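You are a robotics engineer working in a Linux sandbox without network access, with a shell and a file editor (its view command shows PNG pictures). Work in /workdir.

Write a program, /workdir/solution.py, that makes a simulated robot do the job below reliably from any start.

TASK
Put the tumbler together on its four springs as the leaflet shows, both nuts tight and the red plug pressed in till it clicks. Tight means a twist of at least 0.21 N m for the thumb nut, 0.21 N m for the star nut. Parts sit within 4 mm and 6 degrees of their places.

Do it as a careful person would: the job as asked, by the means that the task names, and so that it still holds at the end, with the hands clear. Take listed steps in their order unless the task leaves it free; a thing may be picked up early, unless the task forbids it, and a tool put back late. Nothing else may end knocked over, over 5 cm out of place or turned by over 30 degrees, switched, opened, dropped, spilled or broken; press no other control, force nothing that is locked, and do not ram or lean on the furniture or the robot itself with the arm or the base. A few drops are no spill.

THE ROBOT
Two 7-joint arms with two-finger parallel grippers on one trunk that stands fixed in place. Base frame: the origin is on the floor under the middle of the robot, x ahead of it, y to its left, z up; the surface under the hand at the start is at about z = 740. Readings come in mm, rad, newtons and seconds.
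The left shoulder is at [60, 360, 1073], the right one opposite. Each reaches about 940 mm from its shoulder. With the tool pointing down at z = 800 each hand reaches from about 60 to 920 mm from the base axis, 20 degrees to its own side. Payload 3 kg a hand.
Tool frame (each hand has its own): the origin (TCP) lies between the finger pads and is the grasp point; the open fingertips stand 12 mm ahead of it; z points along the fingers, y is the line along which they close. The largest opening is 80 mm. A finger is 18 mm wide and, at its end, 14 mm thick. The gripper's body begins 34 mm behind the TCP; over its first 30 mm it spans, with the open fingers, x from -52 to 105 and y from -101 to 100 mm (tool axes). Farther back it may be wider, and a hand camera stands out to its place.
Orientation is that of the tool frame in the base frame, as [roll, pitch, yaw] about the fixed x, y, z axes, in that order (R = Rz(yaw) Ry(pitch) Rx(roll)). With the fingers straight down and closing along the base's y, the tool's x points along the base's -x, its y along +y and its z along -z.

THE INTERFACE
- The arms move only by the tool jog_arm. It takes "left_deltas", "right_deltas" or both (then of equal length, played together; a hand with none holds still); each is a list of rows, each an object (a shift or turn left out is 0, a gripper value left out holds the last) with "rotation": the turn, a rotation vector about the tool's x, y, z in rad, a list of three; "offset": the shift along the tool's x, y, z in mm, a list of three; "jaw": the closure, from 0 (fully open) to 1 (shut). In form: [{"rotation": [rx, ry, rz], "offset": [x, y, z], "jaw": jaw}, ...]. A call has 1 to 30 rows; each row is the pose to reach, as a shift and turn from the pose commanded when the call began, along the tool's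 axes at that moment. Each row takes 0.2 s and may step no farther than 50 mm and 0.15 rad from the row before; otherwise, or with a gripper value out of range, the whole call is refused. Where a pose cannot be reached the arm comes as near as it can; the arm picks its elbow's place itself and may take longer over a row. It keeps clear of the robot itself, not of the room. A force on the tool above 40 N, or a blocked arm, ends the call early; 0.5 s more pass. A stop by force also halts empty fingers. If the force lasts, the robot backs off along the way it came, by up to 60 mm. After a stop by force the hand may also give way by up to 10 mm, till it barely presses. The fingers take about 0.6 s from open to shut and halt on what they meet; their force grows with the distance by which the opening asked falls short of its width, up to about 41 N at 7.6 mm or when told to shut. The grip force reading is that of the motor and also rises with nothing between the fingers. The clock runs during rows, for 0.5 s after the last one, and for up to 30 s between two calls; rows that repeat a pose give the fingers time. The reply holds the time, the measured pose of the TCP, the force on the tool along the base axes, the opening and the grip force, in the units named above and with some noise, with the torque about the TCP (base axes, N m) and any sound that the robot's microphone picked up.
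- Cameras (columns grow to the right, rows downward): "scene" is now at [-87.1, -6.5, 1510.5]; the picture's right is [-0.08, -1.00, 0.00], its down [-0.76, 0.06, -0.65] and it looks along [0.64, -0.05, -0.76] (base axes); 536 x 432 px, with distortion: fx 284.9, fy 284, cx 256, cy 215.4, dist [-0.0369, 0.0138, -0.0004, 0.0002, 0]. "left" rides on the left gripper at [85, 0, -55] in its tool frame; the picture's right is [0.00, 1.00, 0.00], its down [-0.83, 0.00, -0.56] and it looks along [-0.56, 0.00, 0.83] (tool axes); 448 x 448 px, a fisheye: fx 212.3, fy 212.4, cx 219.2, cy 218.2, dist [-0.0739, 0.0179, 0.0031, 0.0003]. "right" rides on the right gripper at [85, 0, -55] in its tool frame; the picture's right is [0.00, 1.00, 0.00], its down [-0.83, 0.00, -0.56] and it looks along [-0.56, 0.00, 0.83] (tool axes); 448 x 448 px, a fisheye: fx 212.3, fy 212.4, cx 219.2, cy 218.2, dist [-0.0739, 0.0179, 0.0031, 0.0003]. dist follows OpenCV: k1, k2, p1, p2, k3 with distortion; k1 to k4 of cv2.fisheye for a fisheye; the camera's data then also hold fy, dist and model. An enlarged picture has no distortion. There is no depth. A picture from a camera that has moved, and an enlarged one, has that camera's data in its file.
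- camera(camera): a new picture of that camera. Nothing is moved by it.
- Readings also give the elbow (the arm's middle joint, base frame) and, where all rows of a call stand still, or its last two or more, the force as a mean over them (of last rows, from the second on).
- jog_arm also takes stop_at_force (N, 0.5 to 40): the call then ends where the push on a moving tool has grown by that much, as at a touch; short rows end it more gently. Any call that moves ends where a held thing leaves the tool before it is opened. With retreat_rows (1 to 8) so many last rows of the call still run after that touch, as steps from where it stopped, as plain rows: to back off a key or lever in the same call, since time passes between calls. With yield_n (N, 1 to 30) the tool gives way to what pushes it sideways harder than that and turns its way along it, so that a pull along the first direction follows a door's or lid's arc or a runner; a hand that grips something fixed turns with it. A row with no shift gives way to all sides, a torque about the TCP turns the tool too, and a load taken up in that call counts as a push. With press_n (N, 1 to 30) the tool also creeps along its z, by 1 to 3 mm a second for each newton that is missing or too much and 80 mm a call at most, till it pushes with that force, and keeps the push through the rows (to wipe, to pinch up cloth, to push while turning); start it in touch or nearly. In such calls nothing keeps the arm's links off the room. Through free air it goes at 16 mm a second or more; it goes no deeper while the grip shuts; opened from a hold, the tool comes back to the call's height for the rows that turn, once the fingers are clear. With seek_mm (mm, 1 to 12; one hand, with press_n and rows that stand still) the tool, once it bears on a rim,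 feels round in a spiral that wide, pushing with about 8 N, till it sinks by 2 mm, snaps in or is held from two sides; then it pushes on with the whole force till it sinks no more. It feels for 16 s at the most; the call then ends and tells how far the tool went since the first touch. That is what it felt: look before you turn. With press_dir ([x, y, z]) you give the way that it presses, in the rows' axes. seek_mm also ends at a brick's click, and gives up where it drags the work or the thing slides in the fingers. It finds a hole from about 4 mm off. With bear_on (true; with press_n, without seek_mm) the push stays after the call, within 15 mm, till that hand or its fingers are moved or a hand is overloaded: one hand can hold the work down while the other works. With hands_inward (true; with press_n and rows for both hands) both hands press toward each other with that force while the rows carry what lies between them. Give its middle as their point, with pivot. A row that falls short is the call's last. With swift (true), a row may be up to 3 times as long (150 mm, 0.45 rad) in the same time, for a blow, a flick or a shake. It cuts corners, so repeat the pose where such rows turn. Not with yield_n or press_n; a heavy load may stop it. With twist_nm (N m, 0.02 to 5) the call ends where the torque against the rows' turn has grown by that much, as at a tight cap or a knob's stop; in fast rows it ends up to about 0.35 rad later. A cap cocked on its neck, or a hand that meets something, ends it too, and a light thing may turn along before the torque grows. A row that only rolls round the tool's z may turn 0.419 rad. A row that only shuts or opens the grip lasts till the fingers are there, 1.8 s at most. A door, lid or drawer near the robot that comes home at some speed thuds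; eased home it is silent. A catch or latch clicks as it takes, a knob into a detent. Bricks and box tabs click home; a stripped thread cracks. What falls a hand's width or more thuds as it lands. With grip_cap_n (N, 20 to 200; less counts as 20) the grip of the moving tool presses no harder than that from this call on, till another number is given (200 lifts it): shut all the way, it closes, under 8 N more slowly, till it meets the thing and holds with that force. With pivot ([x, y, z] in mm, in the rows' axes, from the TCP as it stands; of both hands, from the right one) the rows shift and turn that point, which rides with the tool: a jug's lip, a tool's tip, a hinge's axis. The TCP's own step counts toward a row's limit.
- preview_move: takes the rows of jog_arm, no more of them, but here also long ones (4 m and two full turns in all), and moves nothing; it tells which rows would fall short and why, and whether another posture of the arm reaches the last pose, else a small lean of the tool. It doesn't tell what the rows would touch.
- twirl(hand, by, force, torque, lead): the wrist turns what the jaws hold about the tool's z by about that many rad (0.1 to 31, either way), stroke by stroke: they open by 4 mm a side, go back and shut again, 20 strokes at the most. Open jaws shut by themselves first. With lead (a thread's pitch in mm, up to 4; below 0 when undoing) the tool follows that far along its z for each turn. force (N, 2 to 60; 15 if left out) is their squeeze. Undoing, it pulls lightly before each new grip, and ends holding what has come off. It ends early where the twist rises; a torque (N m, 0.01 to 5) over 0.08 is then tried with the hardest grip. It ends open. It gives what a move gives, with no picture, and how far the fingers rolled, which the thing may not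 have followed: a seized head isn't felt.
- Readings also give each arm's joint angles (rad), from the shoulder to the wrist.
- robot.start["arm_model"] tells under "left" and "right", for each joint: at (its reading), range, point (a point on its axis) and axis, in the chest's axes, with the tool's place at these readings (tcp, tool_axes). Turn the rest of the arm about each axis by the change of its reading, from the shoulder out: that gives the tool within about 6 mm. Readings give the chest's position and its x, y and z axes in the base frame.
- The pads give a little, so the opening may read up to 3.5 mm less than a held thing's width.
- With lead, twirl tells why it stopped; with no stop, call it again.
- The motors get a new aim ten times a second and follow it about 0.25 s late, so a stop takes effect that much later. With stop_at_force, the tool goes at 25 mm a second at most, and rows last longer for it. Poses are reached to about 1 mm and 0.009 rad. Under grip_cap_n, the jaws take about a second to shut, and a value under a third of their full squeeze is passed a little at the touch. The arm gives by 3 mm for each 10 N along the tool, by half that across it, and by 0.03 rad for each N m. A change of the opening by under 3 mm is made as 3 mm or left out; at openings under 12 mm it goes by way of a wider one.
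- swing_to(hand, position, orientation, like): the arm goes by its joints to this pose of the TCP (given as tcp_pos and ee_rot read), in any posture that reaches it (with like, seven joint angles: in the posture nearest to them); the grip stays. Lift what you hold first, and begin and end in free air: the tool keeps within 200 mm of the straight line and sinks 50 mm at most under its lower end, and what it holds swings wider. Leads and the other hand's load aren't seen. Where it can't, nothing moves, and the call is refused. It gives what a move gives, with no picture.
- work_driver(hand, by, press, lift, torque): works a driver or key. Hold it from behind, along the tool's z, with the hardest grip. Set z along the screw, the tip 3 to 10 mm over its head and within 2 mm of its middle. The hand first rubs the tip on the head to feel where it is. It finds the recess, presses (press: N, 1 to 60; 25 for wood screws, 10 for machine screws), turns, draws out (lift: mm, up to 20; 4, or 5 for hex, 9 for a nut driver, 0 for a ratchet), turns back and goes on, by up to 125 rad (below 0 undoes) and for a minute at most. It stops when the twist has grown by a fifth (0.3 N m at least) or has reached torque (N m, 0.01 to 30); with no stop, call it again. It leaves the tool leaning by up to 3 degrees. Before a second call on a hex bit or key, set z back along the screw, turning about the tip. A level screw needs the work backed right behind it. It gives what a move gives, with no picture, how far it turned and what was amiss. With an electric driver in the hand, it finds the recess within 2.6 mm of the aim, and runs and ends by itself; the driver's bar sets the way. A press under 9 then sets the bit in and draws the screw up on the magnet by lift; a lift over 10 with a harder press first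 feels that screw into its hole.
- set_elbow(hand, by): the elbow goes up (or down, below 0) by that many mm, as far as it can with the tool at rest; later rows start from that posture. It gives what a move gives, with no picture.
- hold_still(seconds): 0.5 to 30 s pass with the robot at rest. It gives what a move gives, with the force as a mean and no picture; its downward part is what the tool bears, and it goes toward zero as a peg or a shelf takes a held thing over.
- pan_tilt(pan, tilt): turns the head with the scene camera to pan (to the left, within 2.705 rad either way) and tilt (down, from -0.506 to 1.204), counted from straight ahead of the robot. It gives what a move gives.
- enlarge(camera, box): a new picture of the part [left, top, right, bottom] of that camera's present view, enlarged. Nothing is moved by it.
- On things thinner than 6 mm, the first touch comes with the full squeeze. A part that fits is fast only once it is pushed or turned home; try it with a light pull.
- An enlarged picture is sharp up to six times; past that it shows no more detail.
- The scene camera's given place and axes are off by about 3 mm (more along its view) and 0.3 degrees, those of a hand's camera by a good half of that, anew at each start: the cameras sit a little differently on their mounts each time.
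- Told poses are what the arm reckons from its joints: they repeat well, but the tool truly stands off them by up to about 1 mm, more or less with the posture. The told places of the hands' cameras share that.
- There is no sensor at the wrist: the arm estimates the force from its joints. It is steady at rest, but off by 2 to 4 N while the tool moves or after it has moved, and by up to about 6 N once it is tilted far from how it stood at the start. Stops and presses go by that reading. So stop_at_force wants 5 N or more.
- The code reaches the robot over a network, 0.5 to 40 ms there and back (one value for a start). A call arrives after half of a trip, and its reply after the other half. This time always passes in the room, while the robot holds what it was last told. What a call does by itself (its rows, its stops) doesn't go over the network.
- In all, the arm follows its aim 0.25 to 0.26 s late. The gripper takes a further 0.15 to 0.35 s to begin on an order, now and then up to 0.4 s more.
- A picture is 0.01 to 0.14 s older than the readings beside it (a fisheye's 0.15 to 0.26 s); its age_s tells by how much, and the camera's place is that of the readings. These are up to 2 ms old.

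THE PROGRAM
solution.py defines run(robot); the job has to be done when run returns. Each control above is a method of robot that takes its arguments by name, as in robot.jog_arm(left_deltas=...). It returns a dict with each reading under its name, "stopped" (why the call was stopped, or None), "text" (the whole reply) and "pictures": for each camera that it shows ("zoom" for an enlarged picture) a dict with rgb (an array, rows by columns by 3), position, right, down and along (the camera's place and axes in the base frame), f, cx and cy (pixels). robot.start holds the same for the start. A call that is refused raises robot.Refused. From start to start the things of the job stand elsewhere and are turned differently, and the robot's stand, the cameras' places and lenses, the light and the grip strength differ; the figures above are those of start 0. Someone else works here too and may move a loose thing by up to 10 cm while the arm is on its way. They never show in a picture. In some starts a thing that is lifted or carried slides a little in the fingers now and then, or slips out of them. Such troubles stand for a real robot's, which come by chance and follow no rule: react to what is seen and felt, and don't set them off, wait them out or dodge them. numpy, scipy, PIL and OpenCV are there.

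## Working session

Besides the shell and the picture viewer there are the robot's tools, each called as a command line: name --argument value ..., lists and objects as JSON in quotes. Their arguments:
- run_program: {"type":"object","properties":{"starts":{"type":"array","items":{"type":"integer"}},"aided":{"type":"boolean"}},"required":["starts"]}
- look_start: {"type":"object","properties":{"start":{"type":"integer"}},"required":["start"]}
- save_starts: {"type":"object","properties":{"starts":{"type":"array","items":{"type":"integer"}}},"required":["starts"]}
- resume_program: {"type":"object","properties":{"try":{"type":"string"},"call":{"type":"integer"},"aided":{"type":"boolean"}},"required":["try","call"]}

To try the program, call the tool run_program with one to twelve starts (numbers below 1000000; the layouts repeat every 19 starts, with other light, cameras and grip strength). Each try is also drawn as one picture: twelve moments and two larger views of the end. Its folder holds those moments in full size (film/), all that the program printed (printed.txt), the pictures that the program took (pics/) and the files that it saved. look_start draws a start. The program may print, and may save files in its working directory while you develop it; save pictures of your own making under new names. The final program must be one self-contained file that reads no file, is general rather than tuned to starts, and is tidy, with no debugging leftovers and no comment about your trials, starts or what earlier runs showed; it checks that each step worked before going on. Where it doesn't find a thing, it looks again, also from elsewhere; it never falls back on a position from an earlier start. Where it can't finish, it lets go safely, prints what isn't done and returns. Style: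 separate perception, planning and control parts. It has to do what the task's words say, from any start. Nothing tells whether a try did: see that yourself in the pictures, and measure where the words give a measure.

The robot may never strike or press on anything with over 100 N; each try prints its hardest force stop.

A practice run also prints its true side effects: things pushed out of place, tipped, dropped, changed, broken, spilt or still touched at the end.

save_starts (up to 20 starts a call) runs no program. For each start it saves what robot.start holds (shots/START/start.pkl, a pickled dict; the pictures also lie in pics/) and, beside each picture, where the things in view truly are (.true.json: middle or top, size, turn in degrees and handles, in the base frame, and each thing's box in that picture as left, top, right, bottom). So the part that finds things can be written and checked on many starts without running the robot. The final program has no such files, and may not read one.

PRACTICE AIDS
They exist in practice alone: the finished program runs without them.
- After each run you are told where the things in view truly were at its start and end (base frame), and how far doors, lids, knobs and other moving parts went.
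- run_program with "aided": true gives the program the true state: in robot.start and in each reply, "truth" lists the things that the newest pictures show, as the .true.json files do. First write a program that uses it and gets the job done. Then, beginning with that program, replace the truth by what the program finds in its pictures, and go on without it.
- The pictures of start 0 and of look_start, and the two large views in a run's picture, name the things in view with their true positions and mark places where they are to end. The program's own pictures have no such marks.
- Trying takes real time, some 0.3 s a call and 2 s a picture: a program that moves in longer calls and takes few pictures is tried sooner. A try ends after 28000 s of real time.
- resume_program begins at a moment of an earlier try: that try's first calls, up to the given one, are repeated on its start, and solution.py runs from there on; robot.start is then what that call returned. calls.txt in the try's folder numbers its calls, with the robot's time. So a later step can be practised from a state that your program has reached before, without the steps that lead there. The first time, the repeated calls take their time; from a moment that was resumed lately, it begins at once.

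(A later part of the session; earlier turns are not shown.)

```bash
cd /workdir; cat src/c_planning.py; cat dev/debug.py; cat dev/build.py
```

```text
# ---------------------------------------------------------------------------------------------
# Planning
# ---------------------------------------------------------------------------------------------

SIDES = {"left": 1, "right": -1}
SHOULDERS = {side: np.array([60.0, 360.0 * sign, 1073.0]) for side, sign in SIDES.items()}
FULL_STRETCH = 714.0             # from the shoulder to the middle of the wrist
WRIST_RANGE = (-3.648, 2.077)    # of the last joint
WIDEST_OPENING = 80.0
MARGINS = (0, 2, 4, 8, 14, 24)
YAWS = np.radians(np.arange(-300, 300, 5.0))
# Ways to take a part: the hand's roll and pitch, and the TCP's place beside the part's middle. Where that
# lies along the jaws' travel, the jaws open wider and one of them sweeps the part in.
UPRIGHT = ((0.0, 0.0, 0.0, 0.0),)
PITCHES = np.radians([0, -8, 8, -16, 16, -22, 24, -28, 32, 40])
LEANING = tuple(itertools.product(np.radians([0, -5, 5]), PITCHES, (0.0, -5.0, 5.0), (0.0,)))
SWEEPING = tuple(itertools.product((0.0,), PITCHES, (0.0, -5.0, 5.0), (-12.0, 12.0, -22.0, 22.0)))


def wrist_of(side, poses):
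    up = axes_of(poses)[..., 2]
    flange = poses[..., :3] + 207 * up
    back = SHOULDERS[side] - flange
    back -= up * np.sum(back * up, -1, keepdims=True)
    return flange + 88 * back / np.linalg.norm(back, axis=-1, keepdims=True)


def stretch(side, poses):
    return np.linalg.norm(wrist_of(side, poses) - SHOULDERS[side], axis=-1)


def bearing(side, poses):
    return np.arctan2(poses[..., 1] - SHOULDERS[side][1], poses[..., 0] - SHOULDERS[side][0])


def yaw_with(side, pose, wrist_angle):
    """The hand's yaw at this place and angle of the last joint."""
    return bearing(side, pose) + SIDES[side] * wrist_angle


def wrist_allows(side, poses):
    angle = SIDES[side] * (poses[..., 5] - bearing(side, poses))
    slack = 0.2 + np.abs(poses[..., 3:5]).sum(-1)
    return (angle > WRIST_RANGE[0] + slack) & (angle < WRIST_RANGE[1] - slack)


def within_reach(side, pose):
    """The pose, drawn toward the shoulder as far as the arm's length demands."""
    pose = pose.copy()
    for _ in range(3):
        pose[:2] -= max(0.0, stretch(side, pose) - FULL_STRETCH) * heading(bearing(side, pose))
    return pose


def box_shell(low, high, step=9.0):
    """Points on the sides and the bottom of a box."""
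    points = np.array(list(itertools.product(*(np.linspace(a, b, int(np.ceil((b - a) / step)) + 1)
                                               for a, b in zip(low, high)))))
    return points[np.isclose(points, low).any(1) | np.isclose(points, high)[:, :2].any(1)]


HAND_BODY = np.vstack([box_shell((-21, -101, 34), (21, 101, 60)), box_shell((-26, -101, 60), (26, 101, 105)),
                       box_shell((28, -19, 43), (52, 19, 80)), box_shell((-35, 20, 105), (35, 92, 150)),
                       box_shell((-100, -14, 48), (-72, 14, 83)), box_shell((-111, -14, 60), (-26, 14, 72)),
                       *(ring(46, z, count=28)(None)[0] for z in range(105, 240, 12))])


def hand_points(opening, load=None):
    """The hand's hull in its own frame, with that of the part that it holds."""
    inner = opening / 2
    finger = np.vstack([box_shell((-9, inner, -12), (9, inner + 14, 5), 5),
                        box_shell((-11, inner, 5), (11, inner + 24, 34), 6)])
    hull = [HAND_BODY, finger, finger * [1, -1, 1]]
    if load is not None:
        hull += [place(load.pose, circle(pose_at(), share * load.part.radius)) for share in (0.1, 0.55, 1.0)]
    return np.vstack(hull)


def forearm_points(side, poses):
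    """The underside of the wrist and forearm, which bulges inward. The elbow stands higher than this takes it to."""
    wrist = wrist_of(side, poses)
    along = SHOULDERS[side] - wrist
    along /= np.linalg.norm(along, axis=-1, keepdims=True)
    inward = np.cross([0, 0, SIDES[side]], along)
    back, aside = np.array(list(itertools.product([-55, -45, *range(-25, 300, 25)], np.linspace(-55, 125, 10)))).T
    points = wrist[:, None] + back[:, None] * along[:, None] + aside[:, None] * inward[:, None]
    points[..., 2] -= np.sqrt(55 ** 2 - np.minimum(back, 0) ** 2)
    return points


class Relief:
    """The tops of everything that a hand must stay clear of."""

    def __init__(self, table, clutter, things):
        self.table = table
        clutter = ndimage.minimum_filter(clutter, 3)     # carving makes everything a cell too wide
        self.tops = np.where(clutter > 0, table + clutter, 0).astype(np.float32)
        for thing in things:
            distance = distances_from(thing.pose)
            for radius, top in thing.part.bulk:
                np.maximum(self.tops, thing.pose[2] + top, out=self.tops, where=distance <= radius + CELL / 2)
        self.grown = {margin: min(margin, 16) + cv2.dilate(
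            self.tops, cv2.getStructuringElement(cv2.MORPH_ELLIPSE, (int(2 * margin / CELL) + 1,) * 2))
            for margin in MARGINS}

    def headroom(self, points, margin):
        return (points[..., 2] - self.grown[margin][cells_of(points)]).min(-1)

    def lift_needed(self, side, poses, hull):
        """How far each pose has to be raised for the hand and the arm to be well clear."""
        points = hull @ np.swapaxes(axes_of(poses), 1, 2) + poses[:, None, :3]
        room = np.minimum(self.headroom(points, MARGINS[-1]), self.headroom(forearm_points(side, poses), MARGINS[-1]))
        return np.maximum(0, -np.minimum(room, points[..., 2].min(-1) - self.table - 20))

    def tightness(self, side, poses, hull):
        """From 1 for a pose with room to spare to infinity for one that collides, there or on the way down."""
        points = hull @ np.swapaxes(axes_of(poses), 1, 2) + poses[:, None, :3]
        free = ((points[:, :len(HAND_BODY), 2].min(-1) > self.table + 6)
                & (self.headroom(forearm_points(side, poses), 8) >= 0))
        tightness = np.full(len(poses), np.inf)
        for margin in MARGINS[:-1]:
            free[free] = self.headroom(points[free], margin) >= 0
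            tightness[free] = 15 / (margin + 1)
        return tightness


class World:
    """What is known of the table: the loose parts, the tumbler so far and the height of all else."""

    def __init__(self, table):
        self.table = table
        self.clutter = np.full(GRID.shape[:2], TALLEST, np.float32)
        self.loose = []
        self.base = None
        self.done = 0            # the number of steps

    def on_base(self, thing):
        return Thing(thing.part, compose(self.base, thing.pose))

    def cover(self):
        """The uppermost of the wide parts, in the base's frame."""
        return [thing for thing in (Thing(BASE, pose_at()), *STEPS[:self.done]) if thing.part.radius > 40][-1]

    def relief(self, without=None, stage=0):
        """The table as it is, or as it will be after more steps."""
        stage = max(stage, self.done)
        things = [thing for thing in self.loose if thing is not without and TURN_OF[thing.part] >= stage]
        if self.base is not None:
            pegs = [Thing(PEG, pose_at(*at)) for at in PEGS]
            things += [self.on_base(thing) for thing in [Thing(BASE, pose_at()), *pegs, *STEPS[:stage]]]
        return Relief(self.table, self.clutter, things)


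def opening_for(part):
    return part.grip_width + (14 if part.grip_width > 10 else 20)


def cruise_height(relief, side, start, goal, hull):
    """The lowest height at which the hand can go straight from above the start to above the goal."""
    z = max(start[2], goal[2])
    count = 2 + int(max(apart(start, goal) / 15, np.abs(goal - start)[3:].max() / 0.12))
    return z + relief.lift_needed(side, np.linspace(at_height(start, z), at_height(goal, z), count), hull).max()


def plan_view(relief, side, now, target, distance, hull, mount):
    """A pose from which the hand's camera looks down on the target, as steeply as can be."""
    poses, costs = [], []
    for short in (0, 30, 70, 120):
        eye = target[:3] + np.r_[-short * heading(bearing(side, target)), distance]
        poses += [np.r_[eye - place(pose_at(yaw=yaw), mount.origin), 0, 0, yaw] for yaw in YAWS[::2]]
        costs += [short / 8] * len(YAWS[::2])
    poses = np.array(poses)
    lifts = relief.lift_needed(side, poses, hull)
    poses[:, 2] += lifts
    costs += lifts / 25 + 0.4 * np.abs(poses[:, 5] - now[5]) + np.maximum(0, stretch(side, poses) - 680) / 25
    costs[~wrist_allows(side, poses) | (stretch(side, poses) > FULL_STRETCH - 4)] = np.inf
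    if np.isinf(costs.min()):
        raise Failure(f"the {side} hand cannot get a view of a part")
    return poses[costs.argmin()]


@dataclass
class Grasp:
    cost: float = np.inf
    side: str = None
    pose: np.ndarray = None
    opening: float = 0.0


def grasp_poses(thing, way):
    """The poses of the hand, one for every yaw, that take the thing in this way."""
    part, (roll, pitch, ahead, aside) = thing.part, way
    tip = 12 * np.cos(pitch) + 9 * abs(np.sin(pitch)) + (opening_for(part) / 2 + 10) * abs(np.sin(roll))
    z = thing.pose[2] + max(part.grip_z, tip + 1.2)
    return np.array([pose_at(*(thing.pose[:2] + ahead * heading(yaw) + (aside + rim) * heading(yaw + np.pi / 2)),
                             z, roll, pitch, yaw) for yaw in YAWS for rim in {part.grip_aside, -part.grip_aside}])


def plan_grasp(relief, thing, ways, yaws, goal=None):
    """The best grasp with one of the hands; yaws tells for each of these how it is turned now.

    With a goal, the wrist must also be able to turn the part to it.
    """
    best = Grasp()
    for way, side in itertools.product(ways, yaws):
        opening = min(opening_for(thing.part) + 2 * abs(way[3]), WIDEST_OPENING)
        poses = grasp_poses(thing, way)
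        length = stretch(side, poses)
        costs = (np.abs(way) @ [12, 2, 0.2, 0.1] + length / 300 + np.maximum(0, length - 690) / 10
                 + 0.1 * np.abs(poses[:, 5] - yaws[side]))
        usable = wrist_allows(side, poses) & (length < FULL_STRETCH) & (costs + 1 < best.cost)
        if goal is not None:
            landings = poses + (goal - thing.pose)
            landings[:, 5] = nearest_angle(landings[:, 5], yaw_with(side, goal, np.mean(WRIST_RANGE)))
            usable &= wrist_allows(side, landings - pose_at(yaw=0.1)) & wrist_allows(side, landings + pose_at(yaw=0.1))
        if usable.any() and opening / 2 - abs(way[3]) > thing.part.grip_width / 2 + 2.5:
            costs = costs[usable] + relief.tightness(side, poses[usable], hand_points(opening))
            if costs.min() < best.cost:
                best = Grasp(costs.min(), side, poses[usable][costs.argmin()], opening)
    return best


def ways_for(part):
    """A sweeping finger would topple a tall part."""
    return LEANING + (SWEEPING if part.height < 20 else ())


def hand_poses(load, target):
    """The poses of the hand that bring its load to the target, in all the turns that fit there."""
    period = load.part.period if load.part is LID else np.pi / 2 if load.part is PLATE else np.radians(10)
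    turns = period * np.arange(-np.ceil(9 / period), np.ceil(9 / period) + 1)
    return np.array([compose(target + pose_at(yaw=turn), invert(load.pose)) for turn in turns])


def plan_mounting(side, now, load, target, across=None):
    """The hand's pose with its load at the target. With across, the jaws close across that direction."""
    poses = hand_poses(load, target)
    costs = 0.3 * np.abs(poses[:, 5] - now[5]) + np.maximum(0, stretch(side, poses) - 620) / 30
    if across is not None:
        costs += 10 * np.abs(np.sin(poses[:, 5] - across))
    costs[~wrist_allows(side, poses) | (stretch(side, poses) > FULL_STRETCH)] = np.inf
    if np.isinf(costs.min()):
        raise Mishap(f"the {side} hand cannot turn the {load.part.name} to its place")
    return poses[costs.argmin()]


def plan_parking(world, side, now, load, fitters):
    """The hand's pose for putting its load on a free spot, where one of the fitters can take it upright."""
    relief, later = world.relief(), world.relief(stage=TURN_OF[load.part])
    room = CELL * ndimage.distance_transform_edt(relief.tops == 0)[::10, ::10]
    spots = GRID[::10, ::10][(room > load.part.radius + 35) & (GRID[::10, ::10, 0] > 360)]
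    hull = hand_points(opening_for(load.part), load)
    for spot in sorted(spots, key=lambda spot: apart(spot, now) + 0.5 * apart(spot, world.base)):
        target = pose_at(*spot, world.table)
        takers = {fitter: 0.0 for fitter in fitters if stretch(fitter, raised(target, 20)) < 670}
        if not takers or apart(spot, world.base) < 150 + load.part.radius:
            continue
        poses = hand_poses(load, target)
        poses = poses[wrist_allows(side, poses) & (stretch(side, poses) < 690)]
        poses = poses[relief.tightness(side, poses, hull) < 2]
        if len(poses) and plan_grasp(later, Thing(load.part, target), UPRIGHT, takers).cost < 4:
            return poses[np.argmin(np.abs(poses[:, 5] - now[5]))]
    raise Failure(f"there is no free spot for the {load.part.name}")


# ======================= development only =======================
import pickle, sys, time, traceback
np.set_printoptions(precision=2, suppress=True, linewidth=220)
STOP_AFTER = 6
NAMES = {'tumbler base': 'base', 'coil spring': 'spring', 'shaker plate': 'plate', 'tumbler bowl': 'bowl', 'tumbler lid': 'lid', 'filler plug': 'plug'}
class Dbg:
    n = 0; truth = []; recs = []; log = None; t0 = time.time(); tiles = []; job = None; last = None; surveys = []
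def L(*a):
    print(f'#{Dbg.n}', *a, file=Dbg.log, flush=True)
def caller(skip=('fit', 'locate', 'fit_', 'call', 'jog', 'follow', 'move', 'go', 'travel', 'rest', 'w', '<listcomp>', 'locate_')):
    f = sys._getframe(2); out = []
    while f and len(out) < 3:
        if f.f_code.co_name not in skip: out.append(f.f_code.co_name)
        f = f.f_back
    return out
class Proxy:
    def __init__(s, robot): s.robot = robot; s.start = robot.start; s.Refused = robot.Refused
    def __getattr__(s, name):
        def call(**k):
            r = getattr(s.robot, name)(**k); Dbg.n += 1
            if 'truth' in r and name in ('camera', 'enlarge'):
                Dbg.truth = [dict(t, name=NAMES.get(t['name'], t['name'])) for t in r['truth'] if 'centre' in t]
            if name in ('jog_arm', 'twirl'):
                h = k.get('hand') or ('left' if 'left_deltas' in k else 'right'); Dbg.last = r
                keys = ('clock', 'left_', 'right_', 'chest', 'head', 'left joints', 'right joints', 'stops so far')
                ex = ' | '.join(l for l in r['text'].split('\n') if l and not l.startswith(keys)).replace("the force on the tool changed by as much as was asked; the commanded pose now lies on the row's line, as far along as the tool got", "TOUCH")
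                L('  .', '<'.join(caller()), h[0], f"t={r['clock']:.0f}", r[h + '_tcp_pos'], np.array(r[h + '_ee_rot']), 'q7', r[h + '_joint angles'][6], 'F', r[h + '_force'], 'Tz', r[h + '_torque'][2], 'gap', r[h + '_finger_gap'], ex)
                if 'out of reach' in ex or 'short' in ex: L('SHORT', ex[:200])
            return r
        return call
def ename(edges):
    for k, v in globals().items():
        if isinstance(v, Part) and any(e in v.edges for e in edges): return k
        if k.endswith(('_EDGES', '_UNDERSIDE')) and any(e in v for e in edges): return k
def overlay(view, edges, pose, text, size=300):
    im = view.picture['rgb']; k = size / im.shape[0]
    im = cv2.resize(im, None, fx=k, fy=k, interpolation=cv2.INTER_AREA).copy()
    for u in (view.project(trace(edges, pose, view.origin)[0]) + .5) * k - .5:
        if abs(u).max() < 1e4: cv2.circle(im, (int(u[0] * 8), int(u[1] * 8)), 5, (0, 255, 0), -1, cv2.LINE_AA, 3)
    cv2.putText(im, text, (2, 12), 0, .42, (255, 255, 0), 1, cv2.LINE_AA)
    return im[:size, :size]
_fit = fit
def fit(views, edges, guess, span, *a, **k):
    pose, score = _fit(views, edges, guess, span, *a, **k)
    v = views[0]; c = caller()
    if v.picture.get('model') != 'fisheye' and c[0] != 'calibrate':
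        n = ename(edges); part = globals()[n]; tr = ''
        if isinstance(part, Part):
            w = pose if v.hand.any() else compose(next(a for a in Dbg.job.arms.values() if a.load).pose, pose)
            T = [t for t in Dbg.truth if t['name'] == part.name]
            if T:
                t = min(T, key=lambda t: apart(t['centre'], w)); mid = place(w, [0, 0, part.height / 2])
                tr = f"err {mid - t['centre']} yaw {np.degrees(w[5]):.0f}/{t['yaw']:.0f} tilt {t['tilt']}"
        L('FIT', n, '<'.join(c), pose, 'd', pose - guess, f's={score:.2f}', tr)
        Dbg.recs.append(dict(n=Dbg.n, name=n, by=c, pic=v.picture, hand=v.hand, mount=(v.mount.origin, v.mount.axes), guess=np.array(guess), span=span, pose=pose.copy(), score=score, truth=Dbg.truth))
        tile = overlay(v, edges, pose, f'{Dbg.n} {n} {c[0]} {score:.2f}')
        if Dbg.tiles and Dbg.tiles[-1][0] == Dbg.n: Dbg.tiles.pop()
        Dbg.tiles.append((Dbg.n, tile))
    return pose, score
_tint = tint_error
def tint_error(view, part, pose, tint):
    e = _tint(view, part, pose, tint)
    if caller()[0] == 'inspect': L('TINT', part.name, f'{e:.2f}')
    return e
def wrap(cls, name, after=None):
    f = getattr(cls, name)
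    def w(self, *a, **k):
        L('>>', name, *[x.name if isinstance(x, Part) else x.side if isinstance(x, Arm) else (x.part.name, x.pose) if isinstance(x, Thing) else '' for x in a], f'real {time.time() - Dbg.t0:.0f}')
        try: r = f(self, *a, **k)
        except Mishap as m: L('MISHAP', name, m); raise
        if after: after(self, r, *a)
        return r
    setattr(cls, name, w)
def after_survey(job, r, *a):
    w = job.world; L('base', w.base, ' '.join(f'{t.part.name[:5]}({t.pose[0]:.0f},{t.pose[1]:.0f})' for t in w.loose))
    Dbg.surveys.append(dict(views=[(v.picture, v.hand, v.mount.origin, v.mount.axes) for v in job.survey_views[0]], table=w.table, base=w.base.copy(), clutter=w.clutter, loose=[(t.part.name, t.pose.copy()) for t in w.loose], n=Dbg.n))
class Enough(Exception): pass
def after_fit(job, r):
    L('STATE', ' '.join(f"{t['name']}:{t['centre']}/{t['yaw']:.0f}/{t['tilt']}" for t in Dbg.truth if t['centre'][2] > 775 and apart(t['centre'], job.world.base) < 70))
    if job.world.done >= STOP_AFTER: raise Enough
wrap(Job, 'survey', after_survey); wrap(Job, 'fit_next', after_fit)
wrap(Job, 'calibrate', lambda job, r, arm: L('mount', arm.mount.origin, 'base', job.world.base, 'table', job.world.table))
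for _n in ('pick', 'put_aside', 'insert', 'tighten', 'shift'): wrap(Job, _n)
def after_base(job, r):
    L('BASE', job.world.base, np.degrees(job.world.base[5]), [(t['centre'], t['yaw']) for t in Dbg.truth if t['name'] == 'base'])
    if STOP_AFTER == 0: raise Enough
wrap(Job, 'measure_base', after_base)
_init = Job.__init__
def _i(self, robot): _init(self, robot); Dbg.job = self
Job.__init__ = _i
_run = run
def run(robot):
    Dbg.log = open('log.txt', 'w'); Dbg.t0 = time.time()
    try: _run(Proxy(robot))
    except Enough: print('enough')
    except Exception: L(traceback.format_exc()); print(traceback.format_exc()[-700:])
    print(f'calls {Dbg.n} real {time.time() - Dbg.t0:.0f} fitted {Dbg.job.world.done}')
    pickle.dump(dict(recs=Dbg.recs, surveys=Dbg.surveys), open('dbg.pkl', 'wb'))
    T = [t for _, t in Dbg.tiles]
    for i in range(0, len(T), 24):
        t = T[i:i + 24]; t += [np.zeros_like(t[0])] * (-len(t) % 6)
        cv2.imwrite(f'fits{i // 24}.jpg', np.vstack([np.hstack(t[j:j + 6]) for j in range(0, len(t), 6)])[..., ::-1], [1, 92])
import glob,sys
src=''.join(open(f).read() for f in sorted(glob.glob('/workdir/src/*.py')))
open('/workdir/dev/sol.py','w').write(src)
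if len(sys.argv)>1:
    extra='' if sys.argv[1]=='final' else ''.join('\n\n'+open(f'/workdir/dev/{n}.py').read() for n in sys.argv[1:])
    open('/workdir/solution.py','w').write(src.rstrip('\n')+'\n'+extra)
```

run_program --starts '[38,39,40,41,42,43]' --aided true

```text
start 38: the program ran to its end; ended at 671 s after 395 calls; force stops 0; side effects: none; picture: runs/021_start38/film.png
truly, at the start (base frame, mm): tumbler base middle [539.0, -16.0, 776.0], turned -107.0 degrees; coil spring middle [377.0, 72.0, 755.0], turned 113.0 degrees; coil spring middle [346.0, -108.0, 755.0], turned 156.0 degrees; coil spring middle [669.0, -228.0, 755.0], turned 125.0 degrees; coil spring middle [641.0, -326.0, 755.0], turned -132.0 degrees; shaker plate middle [708.0, 68.0, 796.0], turned -100.0 degrees; tumbler bowl middle [555.0, 165.0, 770.0], turned -90.0 degrees; clamp washer middle [664.0, -106.0, 744.0], turned -64.0 degrees; tumbler lid middle [559.0, -217.0, 751.0], turned 179.0 degrees; rubber washer middle [730.0, -86.0, 744.0], turned -168.0 degrees; thumb nut middle [671.0, -167.0, 747.0], turned 42.0 degrees; star nut middle [768.0, -335.0, 749.0], turned -111.0 degrees; filler plug middle [405.0, -178.0, 749.0], turned 134.0 degrees; cloth middle [596.0, -467.0, 756.0], its own corners [[549.0, -560.0, 752.0], [600.0, -549.0, 755.0], [592.0, -360.0, 741.0], [530.0, -453.0, 741.0]], 28% lying open; copper fan pendant middle [613.0, 325.0, 770.0], turned -90.0 degrees; gold fan pendant middle [577.0, 325.0, 770.0], turned -90.0 degrees
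truly, at the end (base frame, mm): tumbler base middle [539.0, -16.0, 776.0], turned -107.0 degrees; coil spring middle [377.0, 72.0, 755.0], turned 113.0 degrees; coil spring middle [559.0, -53.0, 815.0], turned 160.0 degrees; coil spring middle [651.0, -250.0, 749.0], turned 21.0 degrees; coil spring middle [576.0, 4.0, 815.0], turned -124.0 degrees; shaker plate middle [708.0, 68.0, 796.0], turned -100.0 degrees; tumbler bowl middle [555.0, 165.0, 770.0], turned -90.0 degrees; clamp washer middle [664.0, -106.0, 744.0], turned -64.0 degrees; tumbler lid middle [559.0, -217.0, 751.0], turned 179.0 degrees; rubber washer middle [730.0, -86.0, 744.0], turned -168.0 degrees; thumb nut middle [671.0, -167.0, 747.0], turned 42.0 degrees; star nut middle [768.0, -335.0, 749.0], turned -111.0 degrees; filler plug middle [405.0, -178.0, 749.0], turned 134.0 degrees; hook bar middle [497.0, 530.0, 748.0], turned -90.0 degrees; copper fan pendant middle [505.0, 325.0, 770.0], turned -90.0 degrees; rack foot middle [605.0, 530.0, 859.0], turned -90.0 degrees
While trying to fit the spring: the spring is not where it was seen.
While trying to fit the spring: the spring slipped out of the fingers.
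While trying to fit the spring: the spring is not where it was seen.
While trying to fit the spring: the right hand met something: stopped in row 4 (right hand): the held thing left the tool; the commanded pose is now the measured one.
While trying to fit the spring: the spring slipped out of the fingers.
While trying to fit the spring: the spring has been moved.
While trying to fit the spring: the spring has been moved.
Stopped: could not fit the spring. Not fitted: spring, spring, plate, bowl, clamp washer, thumb nut, lid, rubber washer, star nut, plug.
calls 395 real 741 fitted 2

start 39: the program ran to its end; ended at 879 s after 470 calls; force stops 0; side effects: none; picture: runs/021_start39/film.png
truly, at the start (base frame, mm): tumbler base middle [629.0, -15.0, 776.0], turned 5.0 degrees; coil spring middle [701.0, -129.0, 755.0], turned -19.0 degrees; coil spring middle [753.0, -59.0, 755.0], turned -151.0 degrees; coil spring middle [753.0, 9.0, 755.0], turned -33.0 degrees; coil spring middle [724.0, -299.0, 755.0], turned -88.0 degrees; shaker plate middle [711.0, 166.0, 796.0], turned -98.0 degrees; tumbler bowl middle [389.0, 43.0, 770.0], turned 99.0 degrees; clamp washer middle [600.0, -140.0, 744.0], turned 7.0 degrees; tumbler lid middle [452.0, -211.0, 751.0], turned 55.0 degrees; thumb nut middle [724.0, -188.0, 747.0], turned -67.0 degrees; star nut middle [634.0, -248.0, 749.0], turned 50.0 degrees; filler plug middle [366.0, -79.0, 749.0], turned -21.0 degrees; copper fan pendant middle [613.0, 325.0, 770.0], turned -90.0 degrees; gold fan pendant middle [577.0, 325.0, 770.0], turned -90.0 degrees; black fan pendant middle [649.0, 325.0, 770.0], turned -90.0 degrees; black fan pendant middle [541.0, 325.0, 770.0], turned -90.0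 degrees
truly, at the end (base frame, mm): tumbler base middle [629.0, -15.0, 776.0], turned 5.0 degrees; coil spring middle [596.0, 13.0, 815.0], turned -24.0 degrees; coil spring middle [753.0, -59.0, 755.0], turned -151.0 degrees; coil spring middle [753.0, 9.0, 755.0], turned -33.0 degrees; coil spring middle [655.0, 17.0, 815.0], turned -93.0 degrees; shaker plate middle [711.0, 166.0, 796.0], turned -98.0 degrees; tumbler bowl middle [389.0, 43.0, 770.0], turned 99.0 degrees; clamp washer middle [600.0, -140.0, 744.0], turned 7.0 degrees; tumbler lid middle [452.0, -211.0, 751.0], turned 55.0 degrees; thumb nut middle [724.0, -188.0, 747.0], turned -67.0 degrees; star nut middle [634.0, -248.0, 749.0], turned 50.0 degrees; filler plug middle [366.0, -79.0, 749.0], turned -21.0 degrees; hook bar middle [497.0, 530.0, 748.0], turned -90.0 degrees; copper fan pendant middle [505.0, 325.0, 770.0], turned -90.0 degrees; cloth middle [596.0, -467.0, 756.0], its own corners [[550.0, -560.0, 752.0], [600.0, -549.0, 755.0], [592.0, -360.0, 741.0], [530.0, -453.0, 741.0]], 28% lying open; rack foot middle [605.0, 530.0, 859.0], turned -90.0 degrees
While trying to fit the spring: the spring is not where it was seen.
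While trying to fit the spring: the spring is not where it was seen.
While trying to fit the spring: the spring is not where it was seen.
While trying to fit the spring: the spring is not where it was seen.
While trying to fit the spring: the spring is not where it was seen.
While trying to fit the spring: the spring is not where it was seen.
While trying to fit the spring: the spring is not where it was seen.
While trying to fit the spring: the spring is not where it was seen.
While trying to fit the spring: the spring is not where it was seen.
While trying to fit the spring: the spring is not where it was seen.
Stopped: could not fit the spring. Not fitted: spring, spring, plate, bowl, clamp washer, thumb nut, lid, rubber washer, star nut, plug.
calls 470 real 971 fitted 2

start 40: the program ran to its end; ended at 1384 s after 622 calls; force stops 0; side effects: none; picture: runs/021_start40/film.png
truly, at the start (base frame, mm): tumbler base middle [734.0, 64.0, 776.0], turned -78.0 degrees; coil spring middle [532.0, 112.0, 755.0], turned -140.0 degrees; coil spring middle [780.0, -67.0, 755.0], turned 85.0 degrees; coil spring middle [854.0, 81.0, 755.0], turned -39.0 degrees; coil spring middle [616.0, 103.0, 755.0], turned -2.0 degrees; shaker plate middle [792.0, 300.0, 796.0], turned 87.0 degrees; tumbler bowl middle [616.0, 263.0, 770.0], turned -35.0 degrees; clamp washer middle [528.0, -96.0, 744.0], turned 93.0 degrees; tumbler lid middle [655.0, -115.0, 751.0], turned -90.0 degrees; rubber washer middle [823.0, -183.0, 744.0], turned 13.0 degrees; thumb nut middle [832.0, -69.0, 747.0], turned -102.0 degrees; star nut middle [770.0, -248.0, 749.0], turned 49.0 degrees; filler plug middle [474.0, 129.0, 749.0], turned 171.0 degrees; copper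 fan pendant middle [605.0, 425.0, 770.0], turned -90.0 degrees; black fan pendant middle [641.0, 425.0, 770.0], turned -90.0 degrees; gold fan pendant middle [677.0, 425.0, 770.0], turned -90.0 degrees
truly, at the end (base frame, mm): tumbler base middle [734.0, 64.0, 776.0], turned -78.0 degrees; coil spring middle [757.0, 99.0, 815.0], turned -137.0 degrees; coil spring middle [581.0, -20.0, 755.0], turned 79.0 degrees; coil spring middle [854.0, 81.0, 755.0], turned -39.0 degrees; coil spring middle [770.0, 41.0, 815.0], turned -81.0 degrees; shaker plate middle [792.0, 300.0, 796.0], turned 87.0 degrees; tumbler bowl middle [616.0, 263.0, 770.0], turned -35.0 degrees; clamp washer middle [528.0, -96.0, 744.0], turned 93.0 degrees; tumbler lid middle [655.0, -115.0, 751.0], turned -90.0 degrees; rubber washer middle [823.0, -183.0, 744.0], turned 13.0 degrees; thumb nut middle [832.0, -69.0, 747.0], turned -102.0 degrees; star nut middle [770.0, -248.0, 749.0], turned 49.0 degrees; filler plug middle [474.0, 129.0, 749.0], turned 171.0 degrees; copper fan pendant middle [605.0, 425.0, 770.0], turned -90.0 degrees; hook bar middle [597.0, 630.0, 748.0], turned -90.0 degrees; black fan pendant middle [641.0, 425.0, 770.0], turned -90.0 degrees
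While trying to fit the spring: the spring is not where it was seen.
While trying to fit the spring: the spring is not where it was seen.
While trying to fit the spring: the spring is not where it was seen.
While trying to fit the spring: the spring is not where it was seen.
While trying to fit the spring: the spring is not where it was seen.
While trying to fit the spring: the spring is not where it was seen.
While trying to fit the spring: the spring is not where it was seen.
While trying to fit the spring: the spring is not where it was seen.
While trying to fit the spring: the spring is not where it was seen.
While trying to fit the spring: the spring is not where it was seen.
While trying to fit the spring: the spring is not where it was seen.
While trying to fit the spring: the spring is not where it was seen.
While trying to fit the spring: the spring is not where it was seen.
Stopped: could not fit the spring. Not fitted: spring, spring, plate, bowl, clamp washer, thumb nut, lid, rubber washer, star nut, plug.
calls 622 real 1567 fitted 2

start 41: the program ran to its end; ended at 909 s after 394 calls; force stops 0; side effects: none; picture: runs/021_start41/film.png
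truly, at the start (base frame, mm): tumbler base middle [690.0, 25.0, 776.0], turned -90.0 degrees; coil spring middle [554.0, 99.0, 755.0], turned -77.0 degrees; coil spring middle [842.0, -135.0, 755.0], turned 112.0 degrees; coil spring middle [765.0, -336.0, 755.0], turned -118.0 degrees; coil spring middle [854.0, 78.0, 755.0], turned -30.0 degrees; shaker plate middle [802.0, 195.0, 796.0], turned -86.0 degrees; tumbler bowl middle [602.0, 237.0, 770.0], turned -171.0 degrees; clamp washer middle [788.0, -87.0, 744.0], turned 164.0 degrees; tumbler lid middle [638.0, -151.0, 751.0], turned -81.0 degrees; rubber washer middle [834.0, -182.0, 744.0], turned 152.0 degrees; thumb nut middle [837.0, 25.0, 747.0], turned 168.0 degrees; star nut middle [765.0, -214.0, 749.0], turned -149.0 degrees; filler plug middle [449.0, -81.0, 749.0], turned -44.0 degrees; copper fan pendant middle [605.0, 375.0, 770.0], turned -90.0 degrees; black fan pendant middle [641.0, 375.0, 770.0], turned -90.0 degrees; cloth middle [696.0, -417.0, 756.0], its own corners [[649.0, -510.0, 752.0], [700.0, -499.0, 755.0], [692.0, -310.0, 741.0], [630.0, -403.0, 741.0]], 28% lying open
truly, at the end (base frame, mm): tumbler base middle [690.0, 25.0, 776.0], turned -90.0 degrees; coil spring middle [554.0, 99.0, 755.0], turned -77.0 degrees; coil spring middle [842.0, -135.0, 755.0], turned 112.0 degrees; coil spring middle [721.0, -5.0, 815.0], turned -39.0 degrees; coil spring middle [854.0, 78.0, 755.0], turned -30.0 degrees; shaker plate middle [802.0, 195.0, 796.0], turned -86.0 degrees; tumbler bowl middle [602.0, 237.0, 770.0], turned -171.0 degrees; clamp washer middle [788.0, -87.0, 744.0], turned 164.0 degrees; tumbler lid middle [638.0, -151.0, 751.0], turned -81.0 degrees; rubber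 washer middle [834.0, -182.0, 744.0], turned 152.0 degrees; thumb nut middle [837.0, 25.0, 747.0], turned 168.0 degrees; star nut middle [765.0, -214.0, 749.0], turned -149.0 degrees; filler plug middle [449.0, -81.0, 749.0], turned -44.0 degrees; hook bar middle [597.0, 580.0, 748.0], turned -90.0 degrees; copper fan pendant middle [605.0, 375.0, 770.0], turned -90.0 degrees; black fan pendant middle [641.0, 375.0, 770.0], turned -90.0 degrees
While trying to fit the spring: the spring is not where it was seen.
While trying to fit the spring: the spring is not where it was seen.
While trying to fit the spring: the spring is not where it was seen.
While trying to fit the spring: the spring is not where it was seen.
While trying to fit the spring: the spring is not where it was seen.
While trying to fit the spring: the spring is not where it was seen.
While trying to fit the spring: the spring is not where it was seen.
While trying to fit the spring: the spring is not where it was seen.
Stopped: could not fit the spring. Not fitted: spring, spring, spring, plate, bowl, clamp washer, thumb nut, lid, rubber washer, star nut, plug.
calls 394 real 1077 fitted 1

start 42: the program ran to its end; ended at 774 s after 449 calls; force stops 0; side effects: none; picture: runs/021_start42/film.png
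truly, at the start (base frame, mm): tumbler base middle [612.0, -7.0, 776.0], turned 87.0 degrees; coil spring middle [434.0, -60.0, 755.0], turned 134.0 degrees; coil spring middle [535.0, -120.0, 755.0], turned 90.0 degrees; coil spring middle [662.0, -119.0, 755.0], turned -47.0 degrees; coil spring middle [762.0, -32.0, 755.0], turned -88.0 degrees; shaker plate middle [715.0, 153.0, 796.0], turned -87.0 degrees; tumbler bowl middle [491.0, 180.0, 770.0], turned -16.0 degrees; clamp washer middle [716.0, -170.0, 744.0], turned -143.0 degrees; tumbler lid middle [581.0, -249.0, 751.0], turned -175.0 degrees; rubber washer middle [801.0, -339.0, 744.0], turned -13.0 degrees; thumb nut middle [698.0, -292.0, 747.0], turned -81.0 degrees; star nut middle [847.0, -279.0, 749.0], turned 154.0 degrees; filler plug middle [381.0, -30.0, 749.0], turned 80.0 degrees; copper fan pendant middle [613.0, 325.0, 770.0], turned -90.0 degrees; black fan pendant middle [649.0, 325.0, 770.0], turned -90.0 degrees; gold fan pendant middle [577.0, 325.0, 770.0], turned -90.0 degrees
truly, at the end (base frame, mm): tumbler base middle [612.0, -7.0, 776.0], turned 87.0 degrees; coil spring middle [583.0, 24.0, 815.0], turned 131.0 degrees; coil spring middle [581.0, -36.0, 815.0], turned 84.0 degrees; coil spring middle [639.0, -39.0, 815.0], turned -41.0 degrees; coil spring middle [762.0, -32.0, 755.0], turned -88.0 degrees; shaker plate middle [715.0, 153.0, 796.0], turned -87.0 degrees; tumbler bowl middle [491.0, 180.0, 770.0], turned -16.0 degrees; clamp washer middle [716.0, -170.0, 744.0], turned -143.0 degrees; tumbler lid middle [581.0, -249.0, 751.0], turned -175.0 degrees; rubber washer middle [801.0, -339.0, 744.0], turned -13.0 degrees; thumb nut middle [698.0, -292.0,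 747.0], turned -81.0 degrees; star nut middle [847.0, -279.0, 749.0], turned 154.0 degrees; filler plug middle [381.0, -30.0, 749.0], turned 80.0 degrees; hook bar middle [497.0, 530.0, 748.0], turned -90.0 degrees; copper fan pendant middle [505.0, 325.0, 770.0], turned -90.0 degrees; rack foot middle [605.0, 530.0, 859.0], turned -90.0 degrees
While trying to fit the spring: the spring is not where it was seen.
While trying to fit the spring: the spring is not where it was seen.
While trying to fit the spring: the spring is not where it was seen.
While trying to fit the spring: the spring is not where it was seen.
While trying to fit the spring: the spring is not where it was seen.
While trying to fit the spring: the spring is not where it was seen.
While trying to fit the spring: the spring is not where it was seen.
While trying to fit the spring: the spring is not where it was seen.
Stopped: could not fit the spring. Not fitted: spring, plate, bowl, clamp washer, thumb nut, lid, rubber washer, star nut, plug.
calls 449 real 858 fitted 3

start 43: the program ran to its end; ended at 622 s after 275 calls; force stops 0; side effects: none; picture: runs/021_start43/film.png
truly, at the start (base frame, mm): tumbler base middle [679.0, 74.0, 776.0], turned -91.0 degrees; coil spring middle [846.0, 16.0, 755.0], turned -83.0 degrees; coil spring middle [462.0, 177.0, 755.0], turned -179.0 degrees; coil spring middle [488.0, 57.0, 755.0], turned 16.0 degrees; coil spring middle [793.0, 49.0, 755.0], turned -154.0 degrees; shaker plate middle [800.0, 228.0, 796.0], turned -87.0 degrees; tumbler bowl middle [655.0, 265.0, 770.0], turned -90.0 degrees; clamp washer middle [568.0, -11.0, 744.0], turned 150.0 degrees; tumbler lid middle [598.0, -132.0, 751.0], turned -89.0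 degrees; rubber washer middle [751.0, -185.0, 744.0], turned -165.0 degrees; thumb nut middle [551.0, 97.0, 747.0], turned -125.0 degrees; star nut middle [792.0, -264.0, 749.0], turned 179.0 degrees; filler plug middle [799.0, -59.0, 749.0], turned -141.0 degrees; copper fan pendant middle [605.0, 425.0, 770.0], turned -90.0 degrees; black fan pendant middle [641.0, 425.0, 770.0], turned -90.0 degrees; gold fan pendant middle [677.0, 425.0, 770.0], turned -90.0 degrees
truly, at the end (base frame, mm): tumbler base middle [679.0, 74.0, 776.0], turned -91.0 degrees; coil spring middle [846.0, 16.0, 755.0], turned -83.0 degrees; coil spring middle [462.0, 177.0, 755.0], turned -179.0 degrees; coil spring middle [488.0, 57.0, 755.0], turned 16.0 degrees; coil spring middle [793.0, 49.0, 755.0], turned -154.0 degrees; shaker plate middle [800.0, 228.0, 796.0], turned -87.0 degrees; tumbler bowl middle [655.0, 265.0, 770.0], turned -90.0 degrees; clamp washer middle [568.0, -11.0, 744.0], turned 150.0 degrees; tumbler lid middle [598.0, -132.0, 751.0], turned -89.0 degrees; rubber washer middle [751.0, -185.0, 744.0], turned -165.0 degrees; thumb nut middle [551.0, 97.0, 747.0], turned -125.0 degrees; star nut middle [792.0, -264.0, 749.0], turned 179.0 degrees; filler plug middle [799.0, -59.0, 749.0], turned -141.0 degrees; copper fan pendant middle [605.0, 425.0, 770.0], turned -90.0 degrees; hook bar middle [597.0, 630.0, 748.0], turned -90.0 degrees; black fan pendant middle [641.0, 425.0, 770.0], turned -90.0 degrees
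While trying to fit the spring: the spring is not where it was seen.
While trying to fit the spring: the spring is not where it was seen.
While trying to fit the spring: the spring is not where it was seen.
While trying to fit the spring: the spring is not where it was seen.
While trying to fit the spring: the spring is not where it was seen.
While trying to fit the spring: the spring is not where it was seen.
Stopped: could not fit the spring. Not fitted: spring, spring, spring, spring, plate, bowl, clamp washer, thumb nut, lid, rubber washer, star nut, plug.
calls 275 real 710 fitted 0
```

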